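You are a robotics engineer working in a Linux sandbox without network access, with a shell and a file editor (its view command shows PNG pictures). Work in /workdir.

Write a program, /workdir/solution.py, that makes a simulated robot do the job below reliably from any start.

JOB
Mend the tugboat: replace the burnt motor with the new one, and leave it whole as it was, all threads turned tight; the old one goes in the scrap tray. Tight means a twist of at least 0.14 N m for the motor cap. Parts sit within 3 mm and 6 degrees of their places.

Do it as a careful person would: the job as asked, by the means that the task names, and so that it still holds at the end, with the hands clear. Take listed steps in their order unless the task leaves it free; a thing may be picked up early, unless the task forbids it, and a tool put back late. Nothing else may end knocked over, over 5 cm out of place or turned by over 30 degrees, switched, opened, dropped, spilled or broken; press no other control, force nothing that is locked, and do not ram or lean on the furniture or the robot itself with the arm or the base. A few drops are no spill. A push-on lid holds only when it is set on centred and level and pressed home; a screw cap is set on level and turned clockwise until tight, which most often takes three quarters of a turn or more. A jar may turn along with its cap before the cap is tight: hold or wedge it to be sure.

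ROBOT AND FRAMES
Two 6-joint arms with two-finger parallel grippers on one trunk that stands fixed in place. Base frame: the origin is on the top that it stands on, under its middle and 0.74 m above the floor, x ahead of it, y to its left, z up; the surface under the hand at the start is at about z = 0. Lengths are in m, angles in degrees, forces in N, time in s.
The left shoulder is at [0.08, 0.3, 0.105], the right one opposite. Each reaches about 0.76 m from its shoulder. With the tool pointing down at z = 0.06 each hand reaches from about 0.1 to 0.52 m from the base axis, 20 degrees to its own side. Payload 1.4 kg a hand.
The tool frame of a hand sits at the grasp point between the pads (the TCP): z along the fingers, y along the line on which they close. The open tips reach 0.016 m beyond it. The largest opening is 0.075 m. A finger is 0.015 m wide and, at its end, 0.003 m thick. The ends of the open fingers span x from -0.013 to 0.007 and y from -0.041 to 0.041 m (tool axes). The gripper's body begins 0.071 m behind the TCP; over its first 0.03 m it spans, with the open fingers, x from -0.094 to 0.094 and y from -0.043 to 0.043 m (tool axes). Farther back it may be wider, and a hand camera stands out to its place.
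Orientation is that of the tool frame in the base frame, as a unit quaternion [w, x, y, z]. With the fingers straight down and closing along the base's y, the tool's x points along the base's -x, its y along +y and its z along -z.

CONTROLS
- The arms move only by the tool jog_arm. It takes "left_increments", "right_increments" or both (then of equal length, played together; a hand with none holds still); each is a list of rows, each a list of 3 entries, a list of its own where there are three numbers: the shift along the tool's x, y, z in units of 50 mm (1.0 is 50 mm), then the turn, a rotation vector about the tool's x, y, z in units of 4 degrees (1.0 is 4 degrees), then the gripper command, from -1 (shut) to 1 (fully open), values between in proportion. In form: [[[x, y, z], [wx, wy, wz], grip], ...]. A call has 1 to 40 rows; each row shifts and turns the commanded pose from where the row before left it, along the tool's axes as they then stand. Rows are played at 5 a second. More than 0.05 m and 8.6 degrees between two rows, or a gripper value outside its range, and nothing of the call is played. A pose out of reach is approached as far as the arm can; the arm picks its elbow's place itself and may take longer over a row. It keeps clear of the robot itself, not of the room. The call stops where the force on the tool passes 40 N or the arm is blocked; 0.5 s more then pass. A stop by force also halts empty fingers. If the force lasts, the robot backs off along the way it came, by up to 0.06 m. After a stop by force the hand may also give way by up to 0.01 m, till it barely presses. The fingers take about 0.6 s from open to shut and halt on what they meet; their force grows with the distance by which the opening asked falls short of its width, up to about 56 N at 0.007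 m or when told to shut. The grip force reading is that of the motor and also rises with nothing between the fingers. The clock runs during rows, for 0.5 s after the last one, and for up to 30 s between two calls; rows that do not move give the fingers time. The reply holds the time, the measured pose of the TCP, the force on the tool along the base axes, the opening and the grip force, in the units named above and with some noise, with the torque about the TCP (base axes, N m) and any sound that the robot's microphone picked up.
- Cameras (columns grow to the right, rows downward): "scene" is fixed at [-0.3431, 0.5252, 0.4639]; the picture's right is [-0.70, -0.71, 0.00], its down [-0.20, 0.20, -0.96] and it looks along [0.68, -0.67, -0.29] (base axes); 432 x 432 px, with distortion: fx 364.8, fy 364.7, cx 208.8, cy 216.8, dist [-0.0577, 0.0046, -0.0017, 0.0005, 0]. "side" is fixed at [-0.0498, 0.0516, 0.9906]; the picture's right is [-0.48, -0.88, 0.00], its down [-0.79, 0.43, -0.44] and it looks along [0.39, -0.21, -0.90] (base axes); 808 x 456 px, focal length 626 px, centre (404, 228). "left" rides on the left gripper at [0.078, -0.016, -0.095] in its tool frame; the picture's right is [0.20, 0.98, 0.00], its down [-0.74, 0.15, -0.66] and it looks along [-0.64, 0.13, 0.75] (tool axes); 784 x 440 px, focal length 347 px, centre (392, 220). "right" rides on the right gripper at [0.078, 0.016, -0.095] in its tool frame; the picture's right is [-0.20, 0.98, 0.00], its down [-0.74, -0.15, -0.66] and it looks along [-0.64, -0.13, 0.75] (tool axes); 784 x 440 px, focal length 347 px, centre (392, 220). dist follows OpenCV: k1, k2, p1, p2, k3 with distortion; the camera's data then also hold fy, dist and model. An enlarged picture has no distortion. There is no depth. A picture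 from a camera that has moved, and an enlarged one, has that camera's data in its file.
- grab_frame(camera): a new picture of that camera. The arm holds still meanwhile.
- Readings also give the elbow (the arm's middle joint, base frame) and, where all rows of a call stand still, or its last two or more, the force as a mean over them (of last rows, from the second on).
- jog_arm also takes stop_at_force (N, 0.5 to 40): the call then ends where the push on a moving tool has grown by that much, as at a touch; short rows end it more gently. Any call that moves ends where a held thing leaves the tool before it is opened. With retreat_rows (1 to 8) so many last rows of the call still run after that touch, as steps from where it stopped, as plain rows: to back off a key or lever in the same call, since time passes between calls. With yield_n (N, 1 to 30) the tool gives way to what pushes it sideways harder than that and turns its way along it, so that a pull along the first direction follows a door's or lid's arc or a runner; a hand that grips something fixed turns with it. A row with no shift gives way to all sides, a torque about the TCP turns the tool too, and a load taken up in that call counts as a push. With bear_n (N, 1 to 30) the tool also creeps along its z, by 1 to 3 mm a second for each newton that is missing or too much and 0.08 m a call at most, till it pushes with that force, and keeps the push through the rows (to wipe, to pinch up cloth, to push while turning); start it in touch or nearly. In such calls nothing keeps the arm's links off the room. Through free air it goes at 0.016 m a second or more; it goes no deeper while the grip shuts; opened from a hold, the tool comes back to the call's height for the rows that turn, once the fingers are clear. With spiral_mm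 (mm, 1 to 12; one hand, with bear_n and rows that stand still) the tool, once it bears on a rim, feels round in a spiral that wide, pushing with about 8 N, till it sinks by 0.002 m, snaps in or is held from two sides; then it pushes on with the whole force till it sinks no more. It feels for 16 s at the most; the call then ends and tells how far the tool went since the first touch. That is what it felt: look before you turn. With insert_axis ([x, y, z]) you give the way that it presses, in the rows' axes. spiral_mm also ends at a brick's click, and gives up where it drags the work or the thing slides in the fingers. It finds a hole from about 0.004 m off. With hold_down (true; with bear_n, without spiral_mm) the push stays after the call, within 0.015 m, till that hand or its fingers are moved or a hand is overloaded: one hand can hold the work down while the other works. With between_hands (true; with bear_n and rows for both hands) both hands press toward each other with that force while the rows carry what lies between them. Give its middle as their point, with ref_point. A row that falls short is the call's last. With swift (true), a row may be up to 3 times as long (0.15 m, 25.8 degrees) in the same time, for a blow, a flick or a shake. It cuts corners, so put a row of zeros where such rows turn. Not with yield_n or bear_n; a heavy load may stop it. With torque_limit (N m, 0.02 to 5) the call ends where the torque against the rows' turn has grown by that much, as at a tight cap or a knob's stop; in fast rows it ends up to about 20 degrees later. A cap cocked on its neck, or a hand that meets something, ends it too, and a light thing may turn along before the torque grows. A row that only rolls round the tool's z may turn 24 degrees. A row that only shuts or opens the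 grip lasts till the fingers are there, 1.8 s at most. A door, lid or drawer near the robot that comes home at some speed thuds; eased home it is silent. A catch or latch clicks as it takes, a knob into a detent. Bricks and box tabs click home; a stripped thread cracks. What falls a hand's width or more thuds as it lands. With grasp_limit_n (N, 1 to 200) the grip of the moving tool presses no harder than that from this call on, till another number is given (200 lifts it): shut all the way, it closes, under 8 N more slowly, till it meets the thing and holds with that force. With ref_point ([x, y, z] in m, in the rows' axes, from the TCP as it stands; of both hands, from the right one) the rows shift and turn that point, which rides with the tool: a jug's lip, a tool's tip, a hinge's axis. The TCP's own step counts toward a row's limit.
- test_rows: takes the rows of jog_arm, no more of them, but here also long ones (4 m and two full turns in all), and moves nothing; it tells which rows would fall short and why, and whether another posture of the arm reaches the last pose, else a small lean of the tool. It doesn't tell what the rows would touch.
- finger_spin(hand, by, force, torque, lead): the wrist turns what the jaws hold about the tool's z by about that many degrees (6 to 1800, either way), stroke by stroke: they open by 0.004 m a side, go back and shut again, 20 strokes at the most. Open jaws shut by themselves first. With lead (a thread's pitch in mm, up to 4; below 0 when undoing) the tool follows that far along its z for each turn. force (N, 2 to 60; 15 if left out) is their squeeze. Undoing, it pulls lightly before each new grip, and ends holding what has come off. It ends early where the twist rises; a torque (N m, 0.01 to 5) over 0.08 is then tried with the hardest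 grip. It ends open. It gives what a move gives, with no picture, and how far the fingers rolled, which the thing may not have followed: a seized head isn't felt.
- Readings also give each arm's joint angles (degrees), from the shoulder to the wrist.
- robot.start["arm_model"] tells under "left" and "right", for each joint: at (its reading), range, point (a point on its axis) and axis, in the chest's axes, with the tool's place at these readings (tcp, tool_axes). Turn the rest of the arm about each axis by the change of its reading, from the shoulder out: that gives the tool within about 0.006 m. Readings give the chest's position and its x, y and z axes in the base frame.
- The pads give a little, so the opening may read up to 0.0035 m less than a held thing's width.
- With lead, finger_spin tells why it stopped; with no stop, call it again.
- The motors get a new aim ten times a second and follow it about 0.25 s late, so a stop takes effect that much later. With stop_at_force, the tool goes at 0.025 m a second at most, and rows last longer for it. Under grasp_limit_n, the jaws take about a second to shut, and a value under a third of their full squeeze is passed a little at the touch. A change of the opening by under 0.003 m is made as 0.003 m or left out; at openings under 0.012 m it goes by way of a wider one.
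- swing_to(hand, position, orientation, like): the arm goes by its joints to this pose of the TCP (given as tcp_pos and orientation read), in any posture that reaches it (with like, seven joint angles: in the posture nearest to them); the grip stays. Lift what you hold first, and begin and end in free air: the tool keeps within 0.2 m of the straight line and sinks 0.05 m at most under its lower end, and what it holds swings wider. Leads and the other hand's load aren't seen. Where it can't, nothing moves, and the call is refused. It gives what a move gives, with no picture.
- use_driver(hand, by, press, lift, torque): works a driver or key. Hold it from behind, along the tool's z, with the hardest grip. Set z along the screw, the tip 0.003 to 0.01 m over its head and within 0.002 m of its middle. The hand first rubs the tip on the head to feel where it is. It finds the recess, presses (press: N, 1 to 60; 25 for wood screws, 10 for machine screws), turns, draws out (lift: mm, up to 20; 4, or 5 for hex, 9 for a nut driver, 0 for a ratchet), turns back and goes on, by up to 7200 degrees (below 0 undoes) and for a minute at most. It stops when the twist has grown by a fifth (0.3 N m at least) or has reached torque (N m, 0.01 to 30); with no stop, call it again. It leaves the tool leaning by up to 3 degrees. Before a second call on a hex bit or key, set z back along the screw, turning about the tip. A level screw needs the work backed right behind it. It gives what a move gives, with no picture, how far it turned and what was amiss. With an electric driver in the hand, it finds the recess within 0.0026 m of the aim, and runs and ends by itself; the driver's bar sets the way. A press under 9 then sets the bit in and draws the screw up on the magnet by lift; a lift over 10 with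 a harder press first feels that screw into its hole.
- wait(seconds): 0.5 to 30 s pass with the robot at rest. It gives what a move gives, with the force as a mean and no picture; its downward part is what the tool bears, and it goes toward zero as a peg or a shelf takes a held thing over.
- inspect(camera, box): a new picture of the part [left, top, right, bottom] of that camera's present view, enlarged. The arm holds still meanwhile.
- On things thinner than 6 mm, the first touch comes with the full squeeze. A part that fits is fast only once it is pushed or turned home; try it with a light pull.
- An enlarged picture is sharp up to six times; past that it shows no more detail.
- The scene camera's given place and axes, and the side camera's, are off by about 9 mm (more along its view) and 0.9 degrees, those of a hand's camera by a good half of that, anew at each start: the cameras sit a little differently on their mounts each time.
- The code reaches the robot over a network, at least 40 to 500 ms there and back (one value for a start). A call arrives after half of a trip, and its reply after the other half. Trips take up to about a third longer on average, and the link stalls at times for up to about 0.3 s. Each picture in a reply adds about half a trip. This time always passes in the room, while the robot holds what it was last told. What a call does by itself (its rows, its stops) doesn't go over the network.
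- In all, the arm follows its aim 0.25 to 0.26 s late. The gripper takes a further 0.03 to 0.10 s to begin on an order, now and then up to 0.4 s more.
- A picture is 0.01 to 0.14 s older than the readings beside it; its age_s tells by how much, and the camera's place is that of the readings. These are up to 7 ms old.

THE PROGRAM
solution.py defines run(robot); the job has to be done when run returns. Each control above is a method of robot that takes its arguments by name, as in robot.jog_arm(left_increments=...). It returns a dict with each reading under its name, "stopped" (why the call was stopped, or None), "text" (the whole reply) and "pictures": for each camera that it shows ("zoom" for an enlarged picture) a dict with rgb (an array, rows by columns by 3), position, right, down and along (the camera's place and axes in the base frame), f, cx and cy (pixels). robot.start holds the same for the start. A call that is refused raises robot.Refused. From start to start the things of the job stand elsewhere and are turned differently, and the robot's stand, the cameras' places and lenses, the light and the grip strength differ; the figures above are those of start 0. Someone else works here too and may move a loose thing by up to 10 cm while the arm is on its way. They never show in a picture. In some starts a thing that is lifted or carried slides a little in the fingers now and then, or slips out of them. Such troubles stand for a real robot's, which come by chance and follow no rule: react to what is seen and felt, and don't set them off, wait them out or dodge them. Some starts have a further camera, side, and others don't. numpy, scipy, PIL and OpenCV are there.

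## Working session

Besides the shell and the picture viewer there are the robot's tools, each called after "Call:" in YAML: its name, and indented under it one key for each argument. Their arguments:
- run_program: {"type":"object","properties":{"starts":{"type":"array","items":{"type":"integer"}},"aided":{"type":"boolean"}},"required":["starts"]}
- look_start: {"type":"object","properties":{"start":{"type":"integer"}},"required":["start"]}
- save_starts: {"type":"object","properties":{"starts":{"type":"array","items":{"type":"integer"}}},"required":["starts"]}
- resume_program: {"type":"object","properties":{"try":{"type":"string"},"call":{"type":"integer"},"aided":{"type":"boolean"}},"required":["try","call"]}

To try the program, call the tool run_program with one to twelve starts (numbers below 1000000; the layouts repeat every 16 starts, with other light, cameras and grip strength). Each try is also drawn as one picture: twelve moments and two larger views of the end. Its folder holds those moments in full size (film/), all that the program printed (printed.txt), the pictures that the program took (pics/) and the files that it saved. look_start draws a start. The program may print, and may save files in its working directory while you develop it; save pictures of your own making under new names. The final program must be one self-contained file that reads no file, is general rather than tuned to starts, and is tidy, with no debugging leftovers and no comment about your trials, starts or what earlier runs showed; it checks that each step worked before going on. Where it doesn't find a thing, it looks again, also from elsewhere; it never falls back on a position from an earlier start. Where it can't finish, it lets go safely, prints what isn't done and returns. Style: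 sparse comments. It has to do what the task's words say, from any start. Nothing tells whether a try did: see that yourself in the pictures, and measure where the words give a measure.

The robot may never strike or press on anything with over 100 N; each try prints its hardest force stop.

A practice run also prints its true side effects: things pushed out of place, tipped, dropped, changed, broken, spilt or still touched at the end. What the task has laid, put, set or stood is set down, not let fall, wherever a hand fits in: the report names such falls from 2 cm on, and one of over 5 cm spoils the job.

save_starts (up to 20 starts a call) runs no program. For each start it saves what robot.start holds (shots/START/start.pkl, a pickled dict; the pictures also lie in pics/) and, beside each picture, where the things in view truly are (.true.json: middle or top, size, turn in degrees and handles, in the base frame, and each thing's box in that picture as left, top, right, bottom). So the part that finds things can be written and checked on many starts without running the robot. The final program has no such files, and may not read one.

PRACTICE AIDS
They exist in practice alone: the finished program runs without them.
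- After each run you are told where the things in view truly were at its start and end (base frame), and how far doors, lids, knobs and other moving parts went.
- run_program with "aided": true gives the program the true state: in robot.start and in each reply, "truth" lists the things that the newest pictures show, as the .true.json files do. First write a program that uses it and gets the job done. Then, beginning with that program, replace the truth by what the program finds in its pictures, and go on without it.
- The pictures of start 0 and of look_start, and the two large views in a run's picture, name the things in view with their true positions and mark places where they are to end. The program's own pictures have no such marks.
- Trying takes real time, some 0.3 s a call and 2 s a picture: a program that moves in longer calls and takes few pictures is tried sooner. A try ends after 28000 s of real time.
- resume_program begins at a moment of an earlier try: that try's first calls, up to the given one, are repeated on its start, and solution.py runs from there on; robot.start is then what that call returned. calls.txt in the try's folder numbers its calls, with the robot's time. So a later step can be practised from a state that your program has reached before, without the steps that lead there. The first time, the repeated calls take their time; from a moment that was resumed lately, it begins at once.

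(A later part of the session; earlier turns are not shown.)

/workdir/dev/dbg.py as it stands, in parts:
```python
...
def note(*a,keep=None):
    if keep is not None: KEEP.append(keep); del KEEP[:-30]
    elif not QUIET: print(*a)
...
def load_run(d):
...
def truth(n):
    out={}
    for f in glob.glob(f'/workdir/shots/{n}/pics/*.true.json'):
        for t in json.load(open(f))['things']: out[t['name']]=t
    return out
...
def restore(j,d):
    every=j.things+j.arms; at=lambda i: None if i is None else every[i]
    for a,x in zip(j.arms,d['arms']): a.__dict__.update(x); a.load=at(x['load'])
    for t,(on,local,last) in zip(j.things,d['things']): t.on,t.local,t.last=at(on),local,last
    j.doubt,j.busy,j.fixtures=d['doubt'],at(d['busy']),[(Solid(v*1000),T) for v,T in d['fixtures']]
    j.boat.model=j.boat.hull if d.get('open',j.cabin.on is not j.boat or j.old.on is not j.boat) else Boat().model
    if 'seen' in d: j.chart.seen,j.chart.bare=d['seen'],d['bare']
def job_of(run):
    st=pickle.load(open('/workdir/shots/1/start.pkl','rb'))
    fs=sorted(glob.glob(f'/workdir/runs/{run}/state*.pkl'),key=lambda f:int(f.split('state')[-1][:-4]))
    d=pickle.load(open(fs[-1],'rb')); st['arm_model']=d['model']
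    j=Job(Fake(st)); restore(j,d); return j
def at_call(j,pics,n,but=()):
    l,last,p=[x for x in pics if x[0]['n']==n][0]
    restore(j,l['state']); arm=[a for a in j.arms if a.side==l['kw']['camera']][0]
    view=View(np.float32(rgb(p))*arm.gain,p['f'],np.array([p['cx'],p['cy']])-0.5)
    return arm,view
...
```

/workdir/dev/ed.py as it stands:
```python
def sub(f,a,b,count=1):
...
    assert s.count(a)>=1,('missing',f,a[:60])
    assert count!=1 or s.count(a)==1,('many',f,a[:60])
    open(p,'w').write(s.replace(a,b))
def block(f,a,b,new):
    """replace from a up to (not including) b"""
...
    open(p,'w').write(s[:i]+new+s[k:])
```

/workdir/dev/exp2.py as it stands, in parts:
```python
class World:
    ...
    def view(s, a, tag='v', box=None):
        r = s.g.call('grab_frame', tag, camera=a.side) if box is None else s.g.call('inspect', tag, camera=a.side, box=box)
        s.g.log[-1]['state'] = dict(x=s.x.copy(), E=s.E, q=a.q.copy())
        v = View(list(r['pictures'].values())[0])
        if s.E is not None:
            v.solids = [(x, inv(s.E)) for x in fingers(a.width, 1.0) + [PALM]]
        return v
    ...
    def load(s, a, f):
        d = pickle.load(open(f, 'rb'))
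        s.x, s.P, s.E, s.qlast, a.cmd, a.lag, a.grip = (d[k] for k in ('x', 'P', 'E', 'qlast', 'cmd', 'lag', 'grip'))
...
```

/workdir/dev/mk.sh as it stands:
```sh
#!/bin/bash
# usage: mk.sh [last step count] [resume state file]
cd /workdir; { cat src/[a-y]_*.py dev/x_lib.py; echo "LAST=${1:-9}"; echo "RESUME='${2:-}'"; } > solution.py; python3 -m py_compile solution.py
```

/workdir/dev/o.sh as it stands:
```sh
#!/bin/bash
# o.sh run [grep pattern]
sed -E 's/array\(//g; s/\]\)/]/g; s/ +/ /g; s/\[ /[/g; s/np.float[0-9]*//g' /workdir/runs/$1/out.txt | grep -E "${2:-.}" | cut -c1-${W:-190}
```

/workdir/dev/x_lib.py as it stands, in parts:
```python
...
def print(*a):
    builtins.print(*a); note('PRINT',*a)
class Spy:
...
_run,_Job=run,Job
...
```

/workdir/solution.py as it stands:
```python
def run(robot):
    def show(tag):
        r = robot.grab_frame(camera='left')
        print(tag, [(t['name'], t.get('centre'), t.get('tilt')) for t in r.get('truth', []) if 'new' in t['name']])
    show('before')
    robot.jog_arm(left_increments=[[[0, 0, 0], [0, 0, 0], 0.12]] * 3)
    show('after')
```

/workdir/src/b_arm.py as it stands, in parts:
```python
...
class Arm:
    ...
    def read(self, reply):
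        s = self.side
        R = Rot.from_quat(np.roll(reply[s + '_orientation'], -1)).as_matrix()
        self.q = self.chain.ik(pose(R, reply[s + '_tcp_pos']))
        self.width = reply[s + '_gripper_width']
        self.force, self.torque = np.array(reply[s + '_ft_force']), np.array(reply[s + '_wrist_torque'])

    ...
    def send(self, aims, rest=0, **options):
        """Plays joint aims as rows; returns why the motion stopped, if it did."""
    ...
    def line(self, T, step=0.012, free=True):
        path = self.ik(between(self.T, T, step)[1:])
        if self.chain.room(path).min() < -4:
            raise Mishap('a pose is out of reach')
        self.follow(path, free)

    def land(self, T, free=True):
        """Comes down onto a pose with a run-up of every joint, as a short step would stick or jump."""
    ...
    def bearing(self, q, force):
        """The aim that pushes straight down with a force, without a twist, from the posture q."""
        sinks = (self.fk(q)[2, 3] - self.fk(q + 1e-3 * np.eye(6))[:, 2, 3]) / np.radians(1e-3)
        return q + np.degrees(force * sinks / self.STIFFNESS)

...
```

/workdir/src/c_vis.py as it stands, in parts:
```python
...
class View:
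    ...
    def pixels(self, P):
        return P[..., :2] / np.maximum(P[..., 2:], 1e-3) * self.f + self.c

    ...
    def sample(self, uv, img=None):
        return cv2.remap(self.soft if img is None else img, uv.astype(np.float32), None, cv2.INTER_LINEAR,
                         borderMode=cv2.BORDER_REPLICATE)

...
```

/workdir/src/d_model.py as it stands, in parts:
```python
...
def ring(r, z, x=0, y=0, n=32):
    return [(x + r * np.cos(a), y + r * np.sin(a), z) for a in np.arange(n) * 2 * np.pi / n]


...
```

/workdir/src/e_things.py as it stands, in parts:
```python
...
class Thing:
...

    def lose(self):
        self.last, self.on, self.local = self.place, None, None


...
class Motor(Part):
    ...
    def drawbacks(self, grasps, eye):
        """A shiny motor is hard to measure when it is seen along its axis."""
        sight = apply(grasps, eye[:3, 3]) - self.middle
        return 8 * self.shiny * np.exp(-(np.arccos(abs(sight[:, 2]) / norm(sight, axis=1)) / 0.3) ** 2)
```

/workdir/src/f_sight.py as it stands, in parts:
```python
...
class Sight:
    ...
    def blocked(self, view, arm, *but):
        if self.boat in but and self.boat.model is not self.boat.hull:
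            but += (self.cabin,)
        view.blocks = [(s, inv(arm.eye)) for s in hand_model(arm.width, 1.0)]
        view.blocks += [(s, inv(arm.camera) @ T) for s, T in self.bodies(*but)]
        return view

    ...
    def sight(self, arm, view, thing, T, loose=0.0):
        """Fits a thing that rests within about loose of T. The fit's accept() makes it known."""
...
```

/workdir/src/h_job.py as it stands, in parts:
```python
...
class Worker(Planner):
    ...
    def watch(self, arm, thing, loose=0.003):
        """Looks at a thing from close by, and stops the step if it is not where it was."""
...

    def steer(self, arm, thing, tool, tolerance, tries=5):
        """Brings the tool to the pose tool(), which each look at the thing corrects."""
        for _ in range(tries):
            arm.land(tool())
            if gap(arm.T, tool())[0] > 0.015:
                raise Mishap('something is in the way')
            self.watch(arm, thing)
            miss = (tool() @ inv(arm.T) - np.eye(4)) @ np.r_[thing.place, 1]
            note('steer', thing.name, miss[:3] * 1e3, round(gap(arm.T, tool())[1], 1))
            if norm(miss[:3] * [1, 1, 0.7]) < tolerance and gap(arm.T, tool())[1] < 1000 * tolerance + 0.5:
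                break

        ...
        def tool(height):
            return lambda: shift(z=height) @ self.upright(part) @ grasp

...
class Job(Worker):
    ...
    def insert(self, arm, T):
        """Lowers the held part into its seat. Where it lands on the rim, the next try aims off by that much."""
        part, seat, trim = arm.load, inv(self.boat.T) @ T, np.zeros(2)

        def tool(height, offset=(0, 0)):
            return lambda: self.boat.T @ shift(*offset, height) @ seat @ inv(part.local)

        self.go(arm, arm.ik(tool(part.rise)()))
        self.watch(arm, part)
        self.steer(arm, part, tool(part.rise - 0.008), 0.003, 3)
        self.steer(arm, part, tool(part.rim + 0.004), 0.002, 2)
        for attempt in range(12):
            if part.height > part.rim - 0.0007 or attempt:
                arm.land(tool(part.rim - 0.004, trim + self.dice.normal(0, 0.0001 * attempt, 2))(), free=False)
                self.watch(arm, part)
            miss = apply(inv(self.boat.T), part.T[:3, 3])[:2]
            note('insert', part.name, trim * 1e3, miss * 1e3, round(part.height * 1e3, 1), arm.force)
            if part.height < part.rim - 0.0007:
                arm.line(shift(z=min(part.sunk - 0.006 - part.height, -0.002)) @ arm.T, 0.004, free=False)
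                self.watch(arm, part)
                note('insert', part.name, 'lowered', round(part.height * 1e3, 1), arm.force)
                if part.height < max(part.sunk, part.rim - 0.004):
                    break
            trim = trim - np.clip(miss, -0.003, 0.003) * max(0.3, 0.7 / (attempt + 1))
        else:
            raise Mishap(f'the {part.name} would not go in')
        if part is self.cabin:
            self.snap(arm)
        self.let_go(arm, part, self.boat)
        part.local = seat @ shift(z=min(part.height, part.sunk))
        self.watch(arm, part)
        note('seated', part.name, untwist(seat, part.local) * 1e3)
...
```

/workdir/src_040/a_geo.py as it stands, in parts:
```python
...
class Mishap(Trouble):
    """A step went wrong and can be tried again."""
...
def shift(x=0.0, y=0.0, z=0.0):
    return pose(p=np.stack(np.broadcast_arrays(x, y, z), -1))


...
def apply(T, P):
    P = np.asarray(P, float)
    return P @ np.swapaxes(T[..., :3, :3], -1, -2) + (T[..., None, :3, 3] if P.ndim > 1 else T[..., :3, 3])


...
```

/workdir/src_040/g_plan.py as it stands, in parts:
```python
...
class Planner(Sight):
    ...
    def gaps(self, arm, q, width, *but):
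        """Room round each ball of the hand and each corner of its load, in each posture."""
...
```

Call:
resume_program:
  try: "040_start90"
  call: 273
  aided: true

```text
start 90: the program ran to its end; ended at 439 s after 3 calls; force stops 0; side effects: none; picture: runs/041_start90/film.png
truly, at the start (base frame, m): new motor middle [0.355, 0.186, 0.012], turned 174.0 degrees; boat cabin middle [0.347, 0.04, 0.08], turned -90.0 degrees; scrap tray top [0.277, -0.145, 0.004], turned -90.0 degrees; push pin middle [0.407, 0.431, 0.017], turned -90.0 degrees; drive link middle [0.374, 0.432, 0.017], turned -90.0 degrees; link stand middle [0.387, 0.458, 0.009], turned -90.0 degrees; leaflet middle [0.53, 0.133, 0.133], turned -90.0 degrees; drive motor middle [0.294, 0.43, 0.008], turned -94.0 degrees; push pin middle [0.407, 0.485, 0.017], turned -90.0 degrees; drive link middle [0.374, 0.486, 0.017], turned -90.0 degrees; scrap tray middle [0.277, -0.145, 0.011], turned -90.0 degrees; motor stand middle [0.227, 0.2, 0.006], turned -90.0 degrees; drive cover middle [0.217, 0.39, 0.006], turned -87.0 degrees; drive motor middle [0.294, 0.49, 0.008], turned -84.0 degrees; leaflet middle [0.581, 0.63, 0.133], turned -90.0 degrees
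truly, at the end (base frame, m): new motor middle [0.347, 0.04, 0.063], turned 107.0 degrees; motor cap middle [0.208, 0.119, 0.015], turned -68.0 degrees; boat cabin middle [0.395, -0.151, 0.036], turned -151.0 degrees; burnt motor middle [0.284, -0.145, 0.022], turned -149.0 degrees; scrap tray top [0.277, -0.145, 0.004], turned -90.0 degrees; leaflet middle [0.53, 0.133, 0.133], turned -90.0 degrees; motor stand middle [0.227, 0.2, 0.006], turned -90.0 degrees; scrap tray middle [0.277, -0.145, 0.011], turned -90.0 degrees; drive cover middle [0.217, 0.39, 0.006], turned -87.0 degrees; drive link middle [0.374, 0.432, 0.017], turned -90.0 degrees; drive motor middle [0.294, 0.43, 0.008], turned -94.0 degrees; push pin middle [0.407, 0.431, 0.017], turned -90.0 degrees; link stand middle [0.387, 0.458, 0.009], turned -90.0 degrees; drive link middle [0.374, 0.486, 0.017], turned -90.0 degrees
before [('new motor', [0.348, 0.04, 0.075], 1)]
after [('new motor', [0.347, 0.04, 0.063], 0)]
```

```bash
cd /workdir; W=120 dev/o.sh 037_start77 'insert new|choose new' | cut -c1-110;  W=120 dev/o.sh 034_start48 'insert new' | cut -c1-110 | grep " 12\.[0-9] "
```

```text
[161] choose new motor left 0 6 2.2 1.1 1
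[188] insert new motor [0. 0.] [3.06 1.41] 13.3 [0.4 -1.4 3. ] TRUE 188 [0.4, 0.092, 0.079] 3 [0.061, 0.098]
[191] insert new motor [-2.1 -0.99] [-3.98 0.35] 7.0 [-0.4 -1.3 3. ] TRUE 191 [0.399, 0.095, 0.077] 9 [0.058, 
[194] insert new motor lowered 5.7 [0.1 -1. 3.7] TRUE 194 [0.399, 0.092, 0.077] 8 [0.057, 0.096]
[199] choose new motor left 17 1 1.2 0.5 1
[230] insert new motor [0. 0.] [0.12 -0.12] 12.6 [-4.1 0.2 5.3] TRUE 230 [0.398, 0.09, 0.075] 1 [0.057, 0.093]
[233] insert new motor [-0.09 0.08] [-0.16 -0.35] 12.6 [-0.5 0.3 5.4] TRUE 233 [0.397, 0.09, 0.075] 1 [0.057, 
[236] insert new motor [-0.03 0.21] [2.44 1.66] 14.6 [-1.1 -1.1 6.7] TRUE 236 [0.4, 0.087, 0.077] 1 [0.059, 0.
[239] insert new motor [-0.76 -0.29] [0.07 -0.27] 13.1 [-2.3 -0.7 5.3] TRUE 239 [0.398, 0.089, 0.075] 1 [0.058
[242] insert new motor [-0.78 -0.21] [-0.02 -0.46] 12.6 [-2.9 1.2 2.1] TRUE 242 [0.397, 0.09, 0.075] 1 [0.057,
[245] insert new motor [-0.78 -0.07] [2.93 1.28] 14.7 [-0.5 -1.8 4.7] TRUE 245 [0.4, 0.086, 0.077] 1 [0.059, 0
[248] insert new motor [-1.66 -0.46] [0.25 -0.17] 13.6 [-2.3 -0.1 6. ] TRUE 248 [0.398, 0.089, 0.076] 1 [0.058
[251] insert new motor [-1.73 -0.41] [-1.95 2.98] 14.7 [-0.9 -0.8 5.3] TRUE 251 [0.401, 0.091, 0.077] 1 [0.059
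[254] insert new motor [-1.15 -1.3 ] [-0.2 0.21] 13.8 [-1.7 -1.2 5.9] TRUE 254 [0.398, 0.089, 0.076] 1 [0.058,
[257] insert new motor [-1.09 -1.36] [-0.82 -1.45] 10.4 [-1.5 -0.9 2. ] TRUE 257 [0.397, 0.09, 0.073] 1 [0.055
[260] insert new motor lowered 6.0 [1.8 -1.1 10.9] TRUE 260 [0.397, 0.09, 0.068] 1 [0.051, 0.086]
[255] insert new motor [-5.11 -3.32] [0.14 -0.19] 12.5 [-0.5 -2.1 5.6] TRUE 255 [0.297, -0.161, 0.076] 0 [0.05
[325] insert new motor [-5.1 -1.46] [-1.75 -0.1 ] 12.7 [0.4 -1.9 4.4] TRUE 325 [0.297, -0.159, 0.076] 1 [0.058
[328] insert new motor [-4.23 -1.41] [-1.77 -0.3 ] 12.7 [-1.2 -0.2 2.5] TRUE 328 [0.297, -0.159, 0.076] 1 [0.0
[340] insert new motor [-2.62 -2.46] [-0.08 -0.36] 12.0 [-0.7 -0.9 4.7] TRUE 340 [0.297, -0.161, 0.075] 1 [0.0
[349] insert new motor [-2.2 -0.89] [0.68 -1.23] 12.7 [-1.2 -1.5 2.9] TRUE 349 [0.296, -0.161, 0.076] 2 [0.058
[380] insert new motor [0. 0.] [-0.64 -0.58] 12.8 [-0.8 -1.1 3.3] TRUE 380 [0.296, -0.159, 0.076] 2 [0.058, 0.
[383] insert new motor [0.32 0.29] [-0.74 -0.14] 12.1 [-0.8 -1.1 4.1] TRUE 383 [0.297, -0.159, 0.075] 2 [0.057
[498] insert new motor [-3.73 -1.41] [-0.11 0.93] 12.8 [-0.6 -1.6 4.4] TRUE 498 [0.298, -0.16, 0.076] 2 [0.058
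```

Call:
resume_program:
  try: "040_start90"
  call: 338
  aided: true

```text
start 90: the program ran to its end; ended at 515 s after 3 calls; force stops 0; side effects: none; picture: runs/042_start90/film.png
truly, at the start (base frame, m): new motor middle [0.355, 0.186, 0.012], turned 174.0 degrees; boat cabin middle [0.347, 0.04, 0.08], turned -90.0 degrees; scrap tray top [0.277, -0.145, 0.004], turned -90.0 degrees; push pin middle [0.407, 0.431, 0.017], turned -90.0 degrees; drive link middle [0.374, 0.432, 0.017], turned -90.0 degrees; link stand middle [0.387, 0.458, 0.009], turned -90.0 degrees; leaflet middle [0.53, 0.133, 0.133], turned -90.0 degrees; drive motor middle [0.294, 0.43, 0.008], turned -94.0 degrees; push pin middle [0.407, 0.485, 0.017], turned -90.0 degrees; drive link middle [0.374, 0.486, 0.017], turned -90.0 degrees; scrap tray middle [0.277, -0.145, 0.011], turned -90.0 degrees; motor stand middle [0.227, 0.2, 0.006], turned -90.0 degrees; drive cover middle [0.217, 0.39, 0.006], turned -87.0 degrees; drive motor middle [0.294, 0.49, 0.008], turned -84.0 degrees; leaflet middle [0.581, 0.63, 0.133], turned -90.0 degrees
truly, at the end (base frame, m): new motor middle [0.345, 0.042, 0.072], turned 90.0 degrees; motor cap middle [0.208, 0.119, 0.015], turned -68.0 degrees; boat cabin middle [0.395, -0.151, 0.036], turned -151.0 degrees; burnt motor middle [0.284, -0.145, 0.022], turned -149.0 degrees; scrap tray top [0.277, -0.145, 0.004], turned -90.0 degrees; leaflet middle [0.53, 0.133, 0.133], turned -90.0 degrees; motor stand middle [0.227, 0.2, 0.006], turned -90.0 degrees; scrap tray middle [0.277, -0.145, 0.011], turned -90.0 degrees; drive cover middle [0.217, 0.39, 0.006], turned -87.0 degrees; drive link middle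 [0.374, 0.432, 0.017], turned -90.0 degrees; drive motor middle [0.294, 0.43, 0.008], turned -94.0 degrees; push pin middle [0.407, 0.431, 0.017], turned -90.0 degrees; link stand middle [0.387, 0.458, 0.009], turned -90.0 degrees; drive link middle [0.374, 0.486, 0.017], turned -90.0 degrees
before [('new motor', [0.348, 0.038, 0.076], 3)]
after [('new motor', [0.345, 0.042, 0.072], 22)]
```

```bash
cd /workdir; cat > dev/at.sh <<'E'
#!/bin/bash
# at.sh run call snippetfile : dev solution that restores the logged state at that picture call and runs the snippet
cd /workdir; dev/mk.sh; cat >> solution.py <<EOF
def run(robot):
    global _G
    import glob
    g=_G=Spy(robot); R='/workdir/runs/$1'
    d=pickle.load(open(sorted(glob.glob(R+'/state*.pkl'))[-1],'rb')); g.start['arm_model']=d['model']
    g.start['pictures']=pickle.load(open('/workdir/shots/1/start.pkl','rb'))['pictures']
    log=pickle.load(open(R+'/log.pkl','rb')); N=$2
    g.start.update([l['r'] for l in log if l['n']<=N and 'left_tcp_pos' in l['r']][-1],pictures=g.start['pictures'])
    self=g.job=_Job(g); restore(self,d); restore(self,[l['state'] for l in log if l['n']==N][0]); arm=self.busy
    def show(tag):
        self.watch(arm,part); t=[v for k,v in g.truth.items() if part.name in k][0]
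        print(tag,round(part.height*1e3,1),apply(inv(self.boat.T),part.T[:3,3])[:2]*1e3,arm.force,t['centre'],t['tilt'])
$(sed 's/^/    /' $3)
    pickle.dump(g.log,open('log.pkl','wb'))
EOF
python3 -m py_compile solution.py
E
chmod +x dev/at.sh; cat > /tmp/s.py <<'E'
part=arm.load; show('start')
q=arm.q
for f in (3,6,9):
    arm.send([arm.bearing(q,f)],2); show(f)
    if part.height<0.0105: break
arm.line(shift(z=min(part.sunk - 0.006 - part.height, -0.002)) @ arm.T, 0.004, free=False); show('lowered')
E
dev/at.sh 040_start90 329 /tmp/s.py
```

```text
(no output)
```

Call:
resume_program:
  try: "040_start90"
  call: 329
  aided: true

```text
start 90: the program ran to its end; ended at 512 s after 11 calls; force stops 0; side effects: tug motor is still touched; picture: runs/043_start90/film.png
truly, at the start (base frame, m): new motor middle [0.355, 0.186, 0.012], turned 174.0 degrees; boat cabin middle [0.347, 0.04, 0.08], turned -90.0 degrees; scrap tray top [0.277, -0.145, 0.004], turned -90.0 degrees; push pin middle [0.407, 0.431, 0.017], turned -90.0 degrees; drive link middle [0.374, 0.432, 0.017], turned -90.0 degrees; link stand middle [0.387, 0.458, 0.009], turned -90.0 degrees; leaflet middle [0.53, 0.133, 0.133], turned -90.0 degrees; drive motor middle [0.294, 0.43, 0.008], turned -94.0 degrees; push pin middle [0.407, 0.485, 0.017], turned -90.0 degrees; drive link middle [0.374, 0.486, 0.017], turned -90.0 degrees; scrap tray middle [0.277, -0.145, 0.011], turned -90.0 degrees; motor stand middle [0.227, 0.2, 0.006], turned -90.0 degrees; drive cover middle [0.217, 0.39, 0.006], turned -87.0 degrees; drive motor middle [0.294, 0.49, 0.008], turned -84.0 degrees; leaflet middle [0.581, 0.63, 0.133], turned -90.0 degrees
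truly, at the end (base frame, m): new motor middle [0.347, 0.04, 0.063], turned 96.0 degrees; motor cap middle [0.208, 0.119, 0.015], turned -68.0 degrees; boat cabin middle [0.395, -0.151, 0.036], turned -151.0 degrees; burnt motor middle [0.284, -0.145, 0.022], turned -149.0 degrees; scrap tray top [0.277, -0.145, 0.004], turned -90.0 degrees; leaflet middle [0.53, 0.133, 0.133], turned -90.0 degrees; motor stand middle [0.227, 0.2, 0.006], turned -90.0 degrees; scrap tray middle [0.277, -0.145, 0.011], turned -90.0 degrees; drive cover middle [0.217, 0.39, 0.006], turned -87.0 degrees; drive link middle [0.374, 0.432, 0.017], turned -90.0 degrees; drive motor middle [0.294, 0.43, 0.008], turned -94.0 degrees; push pin middle [0.407, 0.431, 0.017], turned -90.0 degrees; link stand middle [0.387, 0.458, 0.009], turned -90.0 degrees; drive link middle [0.374, 0.486, 0.017], turned -90.0 degrees
start 11.6 [-0.26  0.19] [-0.7  2.3  6.4] [0.347, 0.04, 0.075] 1
3 11.5 [-0.34  0.12] [0.  0.9 3.6] [0.346, 0.04, 0.074] 1
6 9.3 [-1.37 -0.33] [ 1.  -1.6  3. ] [0.347, 0.041, 0.072] 1
lowered 0.0 [0.03 0.9 ] [-0.8  2.3  5.9] [0.347, 0.04, 0.063] 1
```

```bash
cd /workdir; dev/at.sh 040_start90 317 /tmp/s.py
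```

```text
(no output)
```

Call:
resume_program:
  try: "040_start90"
  call: 317
  aided: true

```text
start 90: the program ran to its end; ended at 504 s after 14 calls; force stops 0; side effects: tug motor is still touched; picture: runs/044_start90/film.png
truly, at the start (base frame, m): new motor middle [0.355, 0.186, 0.012], turned 174.0 degrees; boat cabin middle [0.347, 0.04, 0.08], turned -90.0 degrees; scrap tray top [0.277, -0.145, 0.004], turned -90.0 degrees; push pin middle [0.407, 0.431, 0.017], turned -90.0 degrees; drive link middle [0.374, 0.432, 0.017], turned -90.0 degrees; link stand middle [0.387, 0.458, 0.009], turned -90.0 degrees; leaflet middle [0.53, 0.133, 0.133], turned -90.0 degrees; drive motor middle [0.294, 0.43, 0.008], turned -94.0 degrees; push pin middle [0.407, 0.485, 0.017], turned -90.0 degrees; drive link middle [0.374, 0.486, 0.017], turned -90.0 degrees; scrap tray middle [0.277, -0.145, 0.011], turned -90.0 degrees; motor stand middle [0.227, 0.2, 0.006], turned -90.0 degrees; drive cover middle [0.217, 0.39, 0.006], turned -87.0 degrees; drive motor middle [0.294, 0.49, 0.008], turned -84.0 degrees; leaflet middle [0.581, 0.63, 0.133], turned -90.0 degrees
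truly, at the end (base frame, m): new motor middle [0.347, 0.04, 0.063], turned 95.0 degrees; motor cap middle [0.208, 0.119, 0.015], turned -68.0 degrees; boat cabin middle [0.395, -0.151, 0.036], turned -151.0 degrees; burnt motor middle [0.284, -0.145, 0.022], turned -149.0 degrees; scrap tray top [0.277, -0.145, 0.004], turned -90.0 degrees; leaflet middle [0.53, 0.133, 0.133], turned -90.0 degrees; motor stand middle [0.227, 0.2, 0.006], turned -90.0 degrees; scrap tray middle [0.277, -0.145, 0.011], turned -90.0 degrees; drive cover middle [0.217, 0.39, 0.006], turned -87.0 degrees; drive link middle [0.374, 0.432, 0.017], turned -90.0 degrees; drive motor middle [0.294, 0.43, 0.008], turned -94.0 degrees; push pin middle [0.407, 0.431, 0.017], turned -90.0 degrees; link stand middle [0.387, 0.458, 0.009], turned -90.0 degrees; drive link middle [0.374, 0.486, 0.017], turned -90.0 degrees
start 12.3 [0.45 0.47] [-2.3  0.5  4.4] [0.347, 0.039, 0.075] 1
3 12.2 [0.36 0.37] [1.5 0.  3.6] [0.347, 0.039, 0.075] 1
6 12.1 [0.17 0.31] [ 2.1 -1.3  6. ] [0.347, 0.039, 0.075] 1
9 6.0 [-1.08 -0.36] [ 3.7 -2.5  4.2] [0.347, 0.041, 0.069] 0
lowered 0.0 [-0.59  0.5 ] [-2.1  2.8  6.6] [0.347, 0.04, 0.063] 1
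```

```bash
cd /workdir; dev/at.sh 037_start77 230 /tmp/s.py
```

```text
(no output)
```

Call:
resume_program:
  try: "037_start77"
  call: 230
  aided: true

```text
start 77: the program ran to its end; ended at 441 s after 14 calls; force stops 0; side effects: tug motor is still touched; picture: runs/045_start77/film.png
truly, at the start (base frame, m): new motor middle [0.301, 0.113, 0.012], turned 92.0 degrees; boat cabin middle [0.397, 0.09, 0.08], turned -90.0 degrees; scrap tray top [0.327, -0.095, 0.004], turned -90.0 degrees; motor stand middle [0.277, 0.25, 0.006], turned -90.0 degrees; drive link middle [0.424, 0.482, 0.017], turned -90.0 degrees; push pin middle [0.457, 0.481, 0.017], turned -90.0 degrees; drive motor middle [0.344, 0.48, 0.008], turned -94.0 degrees; drive cover middle [0.267, 0.44, 0.006], turned -87.0 degrees; leaflet middle [0.607, 0.167, 0.133], turned -94.0 degrees; scrap tray middle [0.327, -0.095, 0.011], turned -90.0 degrees; link stand middle [0.437, 0.508, 0.009], turned -90.0 degrees; drive link middle [0.424, 0.536, 0.017], turned -90.0 degrees; push pin middle [0.457, 0.535, 0.017], turned -90.0 degrees; drive motor middle [0.344, 0.54, 0.008], turned -84.0 degrees; drive cover middle [0.267, 0.53, 0.006], turned -94.0 degrees; leaflet middle [0.631, 0.68, 0.133], turned -90.0 degrees
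truly, at the end (base frame, m): new motor middle [0.397, 0.09, 0.068], turned -168.0 degrees; motor cap middle [0.335, 0.288, 0.015], turned -21.0 degrees; boat cabin middle [0.444, 0.272, 0.036], turned -43.0 degrees; burnt motor middle [0.334, -0.098, 0.022], turned -89.0 degrees; scrap tray top [0.33, -0.098, 0.004], turned -90.0 degrees; motor stand middle [0.277, 0.25, 0.006], turned -90.0 degrees; scrap tray middle [0.33, -0.098, 0.011], turned -90.0 degrees; leaflet middle [0.607, 0.167, 0.133], turned -94.0 degrees; drive cover middle [0.267, 0.44, 0.006], turned -87.0 degrees; drive link middle [0.424, 0.482, 0.017], turned -90.0 degrees; drive motor middle [0.344, 0.48, 0.008], turned -94.0 degrees; push pin middle [0.457, 0.481, 0.017], turned -90.0 degrees; link stand middle [0.437, 0.508, 0.009], turned -90.0 degrees; drive link middle [0.424, 0.536, 0.017], turned -90.0 degrees
start 12.5 [ 0.07 -0.21] [-4.1  0.2  5.3] [0.397, 0.09, 0.075] 1
3 12.2 [-0.25 -0.62] [0.5 0.4 1.4] [0.397, 0.09, 0.075] 1
6 11.3 [-0.81 -1.44] [-1.   0.   2.8] [0.397, 0.09, 0.074] 1
9 6.5 [-0.74 -1.28] [ 0.6 -1.4  3.6] [0.397, 0.09, 0.069] 0
lowered 5.9 [-0.74 -1.15] [-0.5  0.2  7.7] [0.397, 0.09, 0.068] 0
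```

```bash
cd /workdir; cat > /tmp/e.py <<'E'
exec(open('/workdir/dev/ed.py').read())
block('h_job',"        for attempt in range(12):","            trim = trim -","""        inside = part.rim - 0.0026
        for attempt in range(12):
            self.check_room(arm, part, tool(0)())
            if part.height > part.rim - 0.0007 or attempt:
                arm.land(tool(part.rim - 0.004, trim + self.dice.normal(0, 0.0001 * attempt, 2))(), free=False)
                self.watch(arm, part)
            miss = apply(inv(self.boat.T), part.T[:3, 3])[:2]
            note('insert', part.name, trim * 1e3, miss * 1e3, round(part.height * 1e3, 1), arm.force)
            if inside < part.height < part.rim - 0.0005:
                arm.send([arm.bearing(arm.q, force) for force in (3, 5, 7, 9)], 2)
                self.watch(arm, part)
                note('insert', part.name, 'pressed', round(part.height * 1e3, 1), arm.force)
            if part.height < inside:
                arm.line(shift(z=min(part.sunk - 0.006 - part.height, -0.002)) @ arm.T, 0.004, free=False)
                self.watch(arm, part)
                note('insert', part.name, 'lowered', round(part.height * 1e3, 1), arm.force)
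                if part.height < max(part.sunk, part.rim - 0.004):
                    break
""")
sub('h_job','''"""Lowers the held part into its seat. Where it lands on the rim, the next try aims off by that much."""''','''"""Lowers the held part into its seat. Where it lands on the rim, the next try aims off by that much;
        where it catches in the mouth, it gets a straight push."""''')
sub('h_job',"""    def steer(self, arm, thing, tool, tolerance, tries=5):""","""    def check_room(self, arm, part, tool):
        if self.gaps(arm, arm.ik(tool)[None], part.opening, part).min() < -0.004:
            raise Mishap(f'the hand has no room at the {part.name}')

    def steer(self, arm, thing, tool, tolerance, tries=5):""")
sub('h_job',"""            arm.land(tool())
""","""            self.check_room(arm, thing, tool())
            arm.land(tool())
""")
sub('e_things',"""    def lose(self):""","""    def resembles(self, view, T):
        return True

    def lose(self):""")
sub('e_things',"""        return 8 * self.shiny * np.exp(-(np.arccos(abs(sight[:, 2]) / norm(sight, axis=1)) / 0.3) ** 2)
""","""        return 8 * self.shiny * np.exp(-(np.arccos(abs(sight[:, 2]) / norm(sight, axis=1)) / 0.3) ** 2)

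    def resembles(self, view, T):
        \"\"\"The new motor has a light end, the burnt one a dark end.\"\"\"
        end = apply(T, np.array(ring(12, 31) + ring(8, 33.6)) / 1000)
        nearest = end[np.argsort(norm(end, axis=1))[:16]]
        note('shade', self.name, np.median(view.sample(view.pixels(nearest)[None])))
        return (np.median(view.sample(view.pixels(nearest)[None])) > 0.36) == self.shiny
""")
E
python3 /tmp/e.py; cat > /tmp/t.py <<'E'
import sys,re; exec(open('/workdir/dev/dbg.py').read()); QUIET=True
R={}
for run in sorted(glob.glob('/workdir/runs/03[3-9]*')+glob.glob('/workdir/runs/040*')):
    run=os.path.basename(run)
    try: j=job_of(run); log,pics=load_run(run)
    except Exception: continue
    txt=open(f'/workdir/runs/{run}/out.txt').read(); tried=set(re.findall(r'\[(\d+)\] try',txt))
    st=[(l['n'],l['state']) for l in log if l.get('state')]
    for n,name in re.findall(r'\[(\d+)\] see (new motor|burnt motor)',txt):
        if name=='new motor' and n not in tried: continue
        n=int(n); arm,view=at_call(j,pics,n); q=arm.q
        nxt=[s for k,s in st if k>n]
        if not nxt: continue
        restore(j,nxt[0]); arm.q=q; part=[t for t in j.things if t.name==name][0]
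        if part.local is None or part.on is not None: continue
        fit=j.sight(arm,j.blocked(view,arm,part),part,part.T,0.005)
        if fit.share<0.6: continue
        end = apply(fit.T, np.array(ring(12, 31) + ring(8, 33.6)) / 1000)
        nearest = end[np.argsort(norm(end, axis=1))[:16]]
        R.setdefault((name,abs(part.T[2,2])>0.5),[]).append(round(float(np.median(view.sample(view.pixels(nearest)[None]))),2))
for k,v in R.items(): print(k,sorted(v))
E
python3 /tmp/t.py
```

```text
('new motor', False) [0.69, 0.7, 0.73, 0.8, 0.8, 0.8, 0.8, 0.81, 0.82, 0.83, 0.84, 0.85, 0.85, 0.86, 0.88, 0.89, 0.93]
('new motor', True) [0.73, 0.8, 0.81, 0.82, 0.83, 0.85, 0.86, 0.86, 0.86, 0.88, 0.88, 0.89, 0.91, 0.92, 0.92, 0.93, 0.94, 0.94, 0.95, 0.96, 0.96, 0.98, 1.0, 1.01, 1.01, 1.04, 1.05, 1.09, 1.11]
('burnt motor', True) [0.09, 0.1, 0.1, 0.11, 0.11, 0.12, 0.12, 0.13, 0.13, 0.13, 0.13, 0.14, 0.14, 0.14, 0.15, 0.15, 0.15, 0.15, 0.15, 0.15, 0.15, 0.15, 0.15, 0.15, 0.16, 0.16, 0.16, 0.16, 0.16, 0.17, 0.17, 0.17, 0.17, 0.17, 0.17, 0.17, 0.17, 0.18, 0.18, 0.18, 0.18, 0.19, 0.25, 0.28, 0.58, 0.6, 0.64, 0.67, 0.67, 0.73, 0.98]
('burnt motor', False) [0.03, 0.03, 0.03, 0.03, 0.06, 0.06, 0.07, 0.07, 0.07, 0.08, 0.08, 0.09, 0.09, 0.1, 0.1, 0.1, 0.1, 0.11, 0.11, 0.11, 0.12, 0.12, 0.12, 0.12, 0.13, 0.14, 0.15, 0.15, 0.15, 0.16, 0.16, 0.16, 0.16, 0.16, 0.17, 0.17, 0.17, 0.17, 0.19, 0.19, 0.2, 0.21, 0.22, 0.22, 0.22, 0.23, 0.23, 0.24, 0.27, 0.28, 0.3]
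```

```bash
cd /workdir; ls; wc -l src/*; cat dev/mk.sh dev/final.sh dev/o.sh dev/ed.py
```

```text
__pycache__
dev
mont.py
pics
runs
shots
solution.py
src
src_031
src_033
src_037
src_040
src_old
start0
  167 src/a_geo.py
  117 src/b_arm.py
  195 src/c_vis.py
  111 src/d_model.py
  139 src/e_things.py
  262 src/f_sight.py
  167 src/g_plan.py
  377 src/h_job.py
 1535 total
#!/bin/bash
# usage: mk.sh [last step count] [resume state file]
cd /workdir; { cat src/[a-y]_*.py dev/x_lib.py; echo "LAST=${1:-9}"; echo "RESUME='${2:-}'"; } > solution.py; python3 -m py_compile solution.py
#!/bin/bash
cd /workdir; cat src/[a-y]_*.py | grep -vE '^\s*note\(' > solution.py; python3 -m py_compile solution.py; grep -n "note\b\|open(" solution.py; wc -l solution.py; awk 'length>130' solution.py
#!/bin/bash
# o.sh run [grep pattern]
sed -E 's/array\(//g; s/\]\)/]/g; s/ +/ /g; s/\[ /[/g; s/np.float[0-9]*//g' /workdir/runs/$1/out.txt | grep -E "${2:-.}" | cut -c1-${W:-190}
def sub(f,a,b,count=1):
    p='/workdir/src/'+f.replace('.py','')+'.py'; s=open(p).read()
    assert s.count(a)>=1,('missing',f,a[:60])
    assert count!=1 or s.count(a)==1,('many',f,a[:60])
    open(p,'w').write(s.replace(a,b))
def block(f,a,b,new):
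    """replace from a up to (not including) b"""
    p='/workdir/src/'+f.replace('.py','')+'.py'; s=open(p).read(); i=s.index(a); k=s.index(b,i+1) if b else len(s)
    open(p,'w').write(s[:i]+new+s[k:])
```

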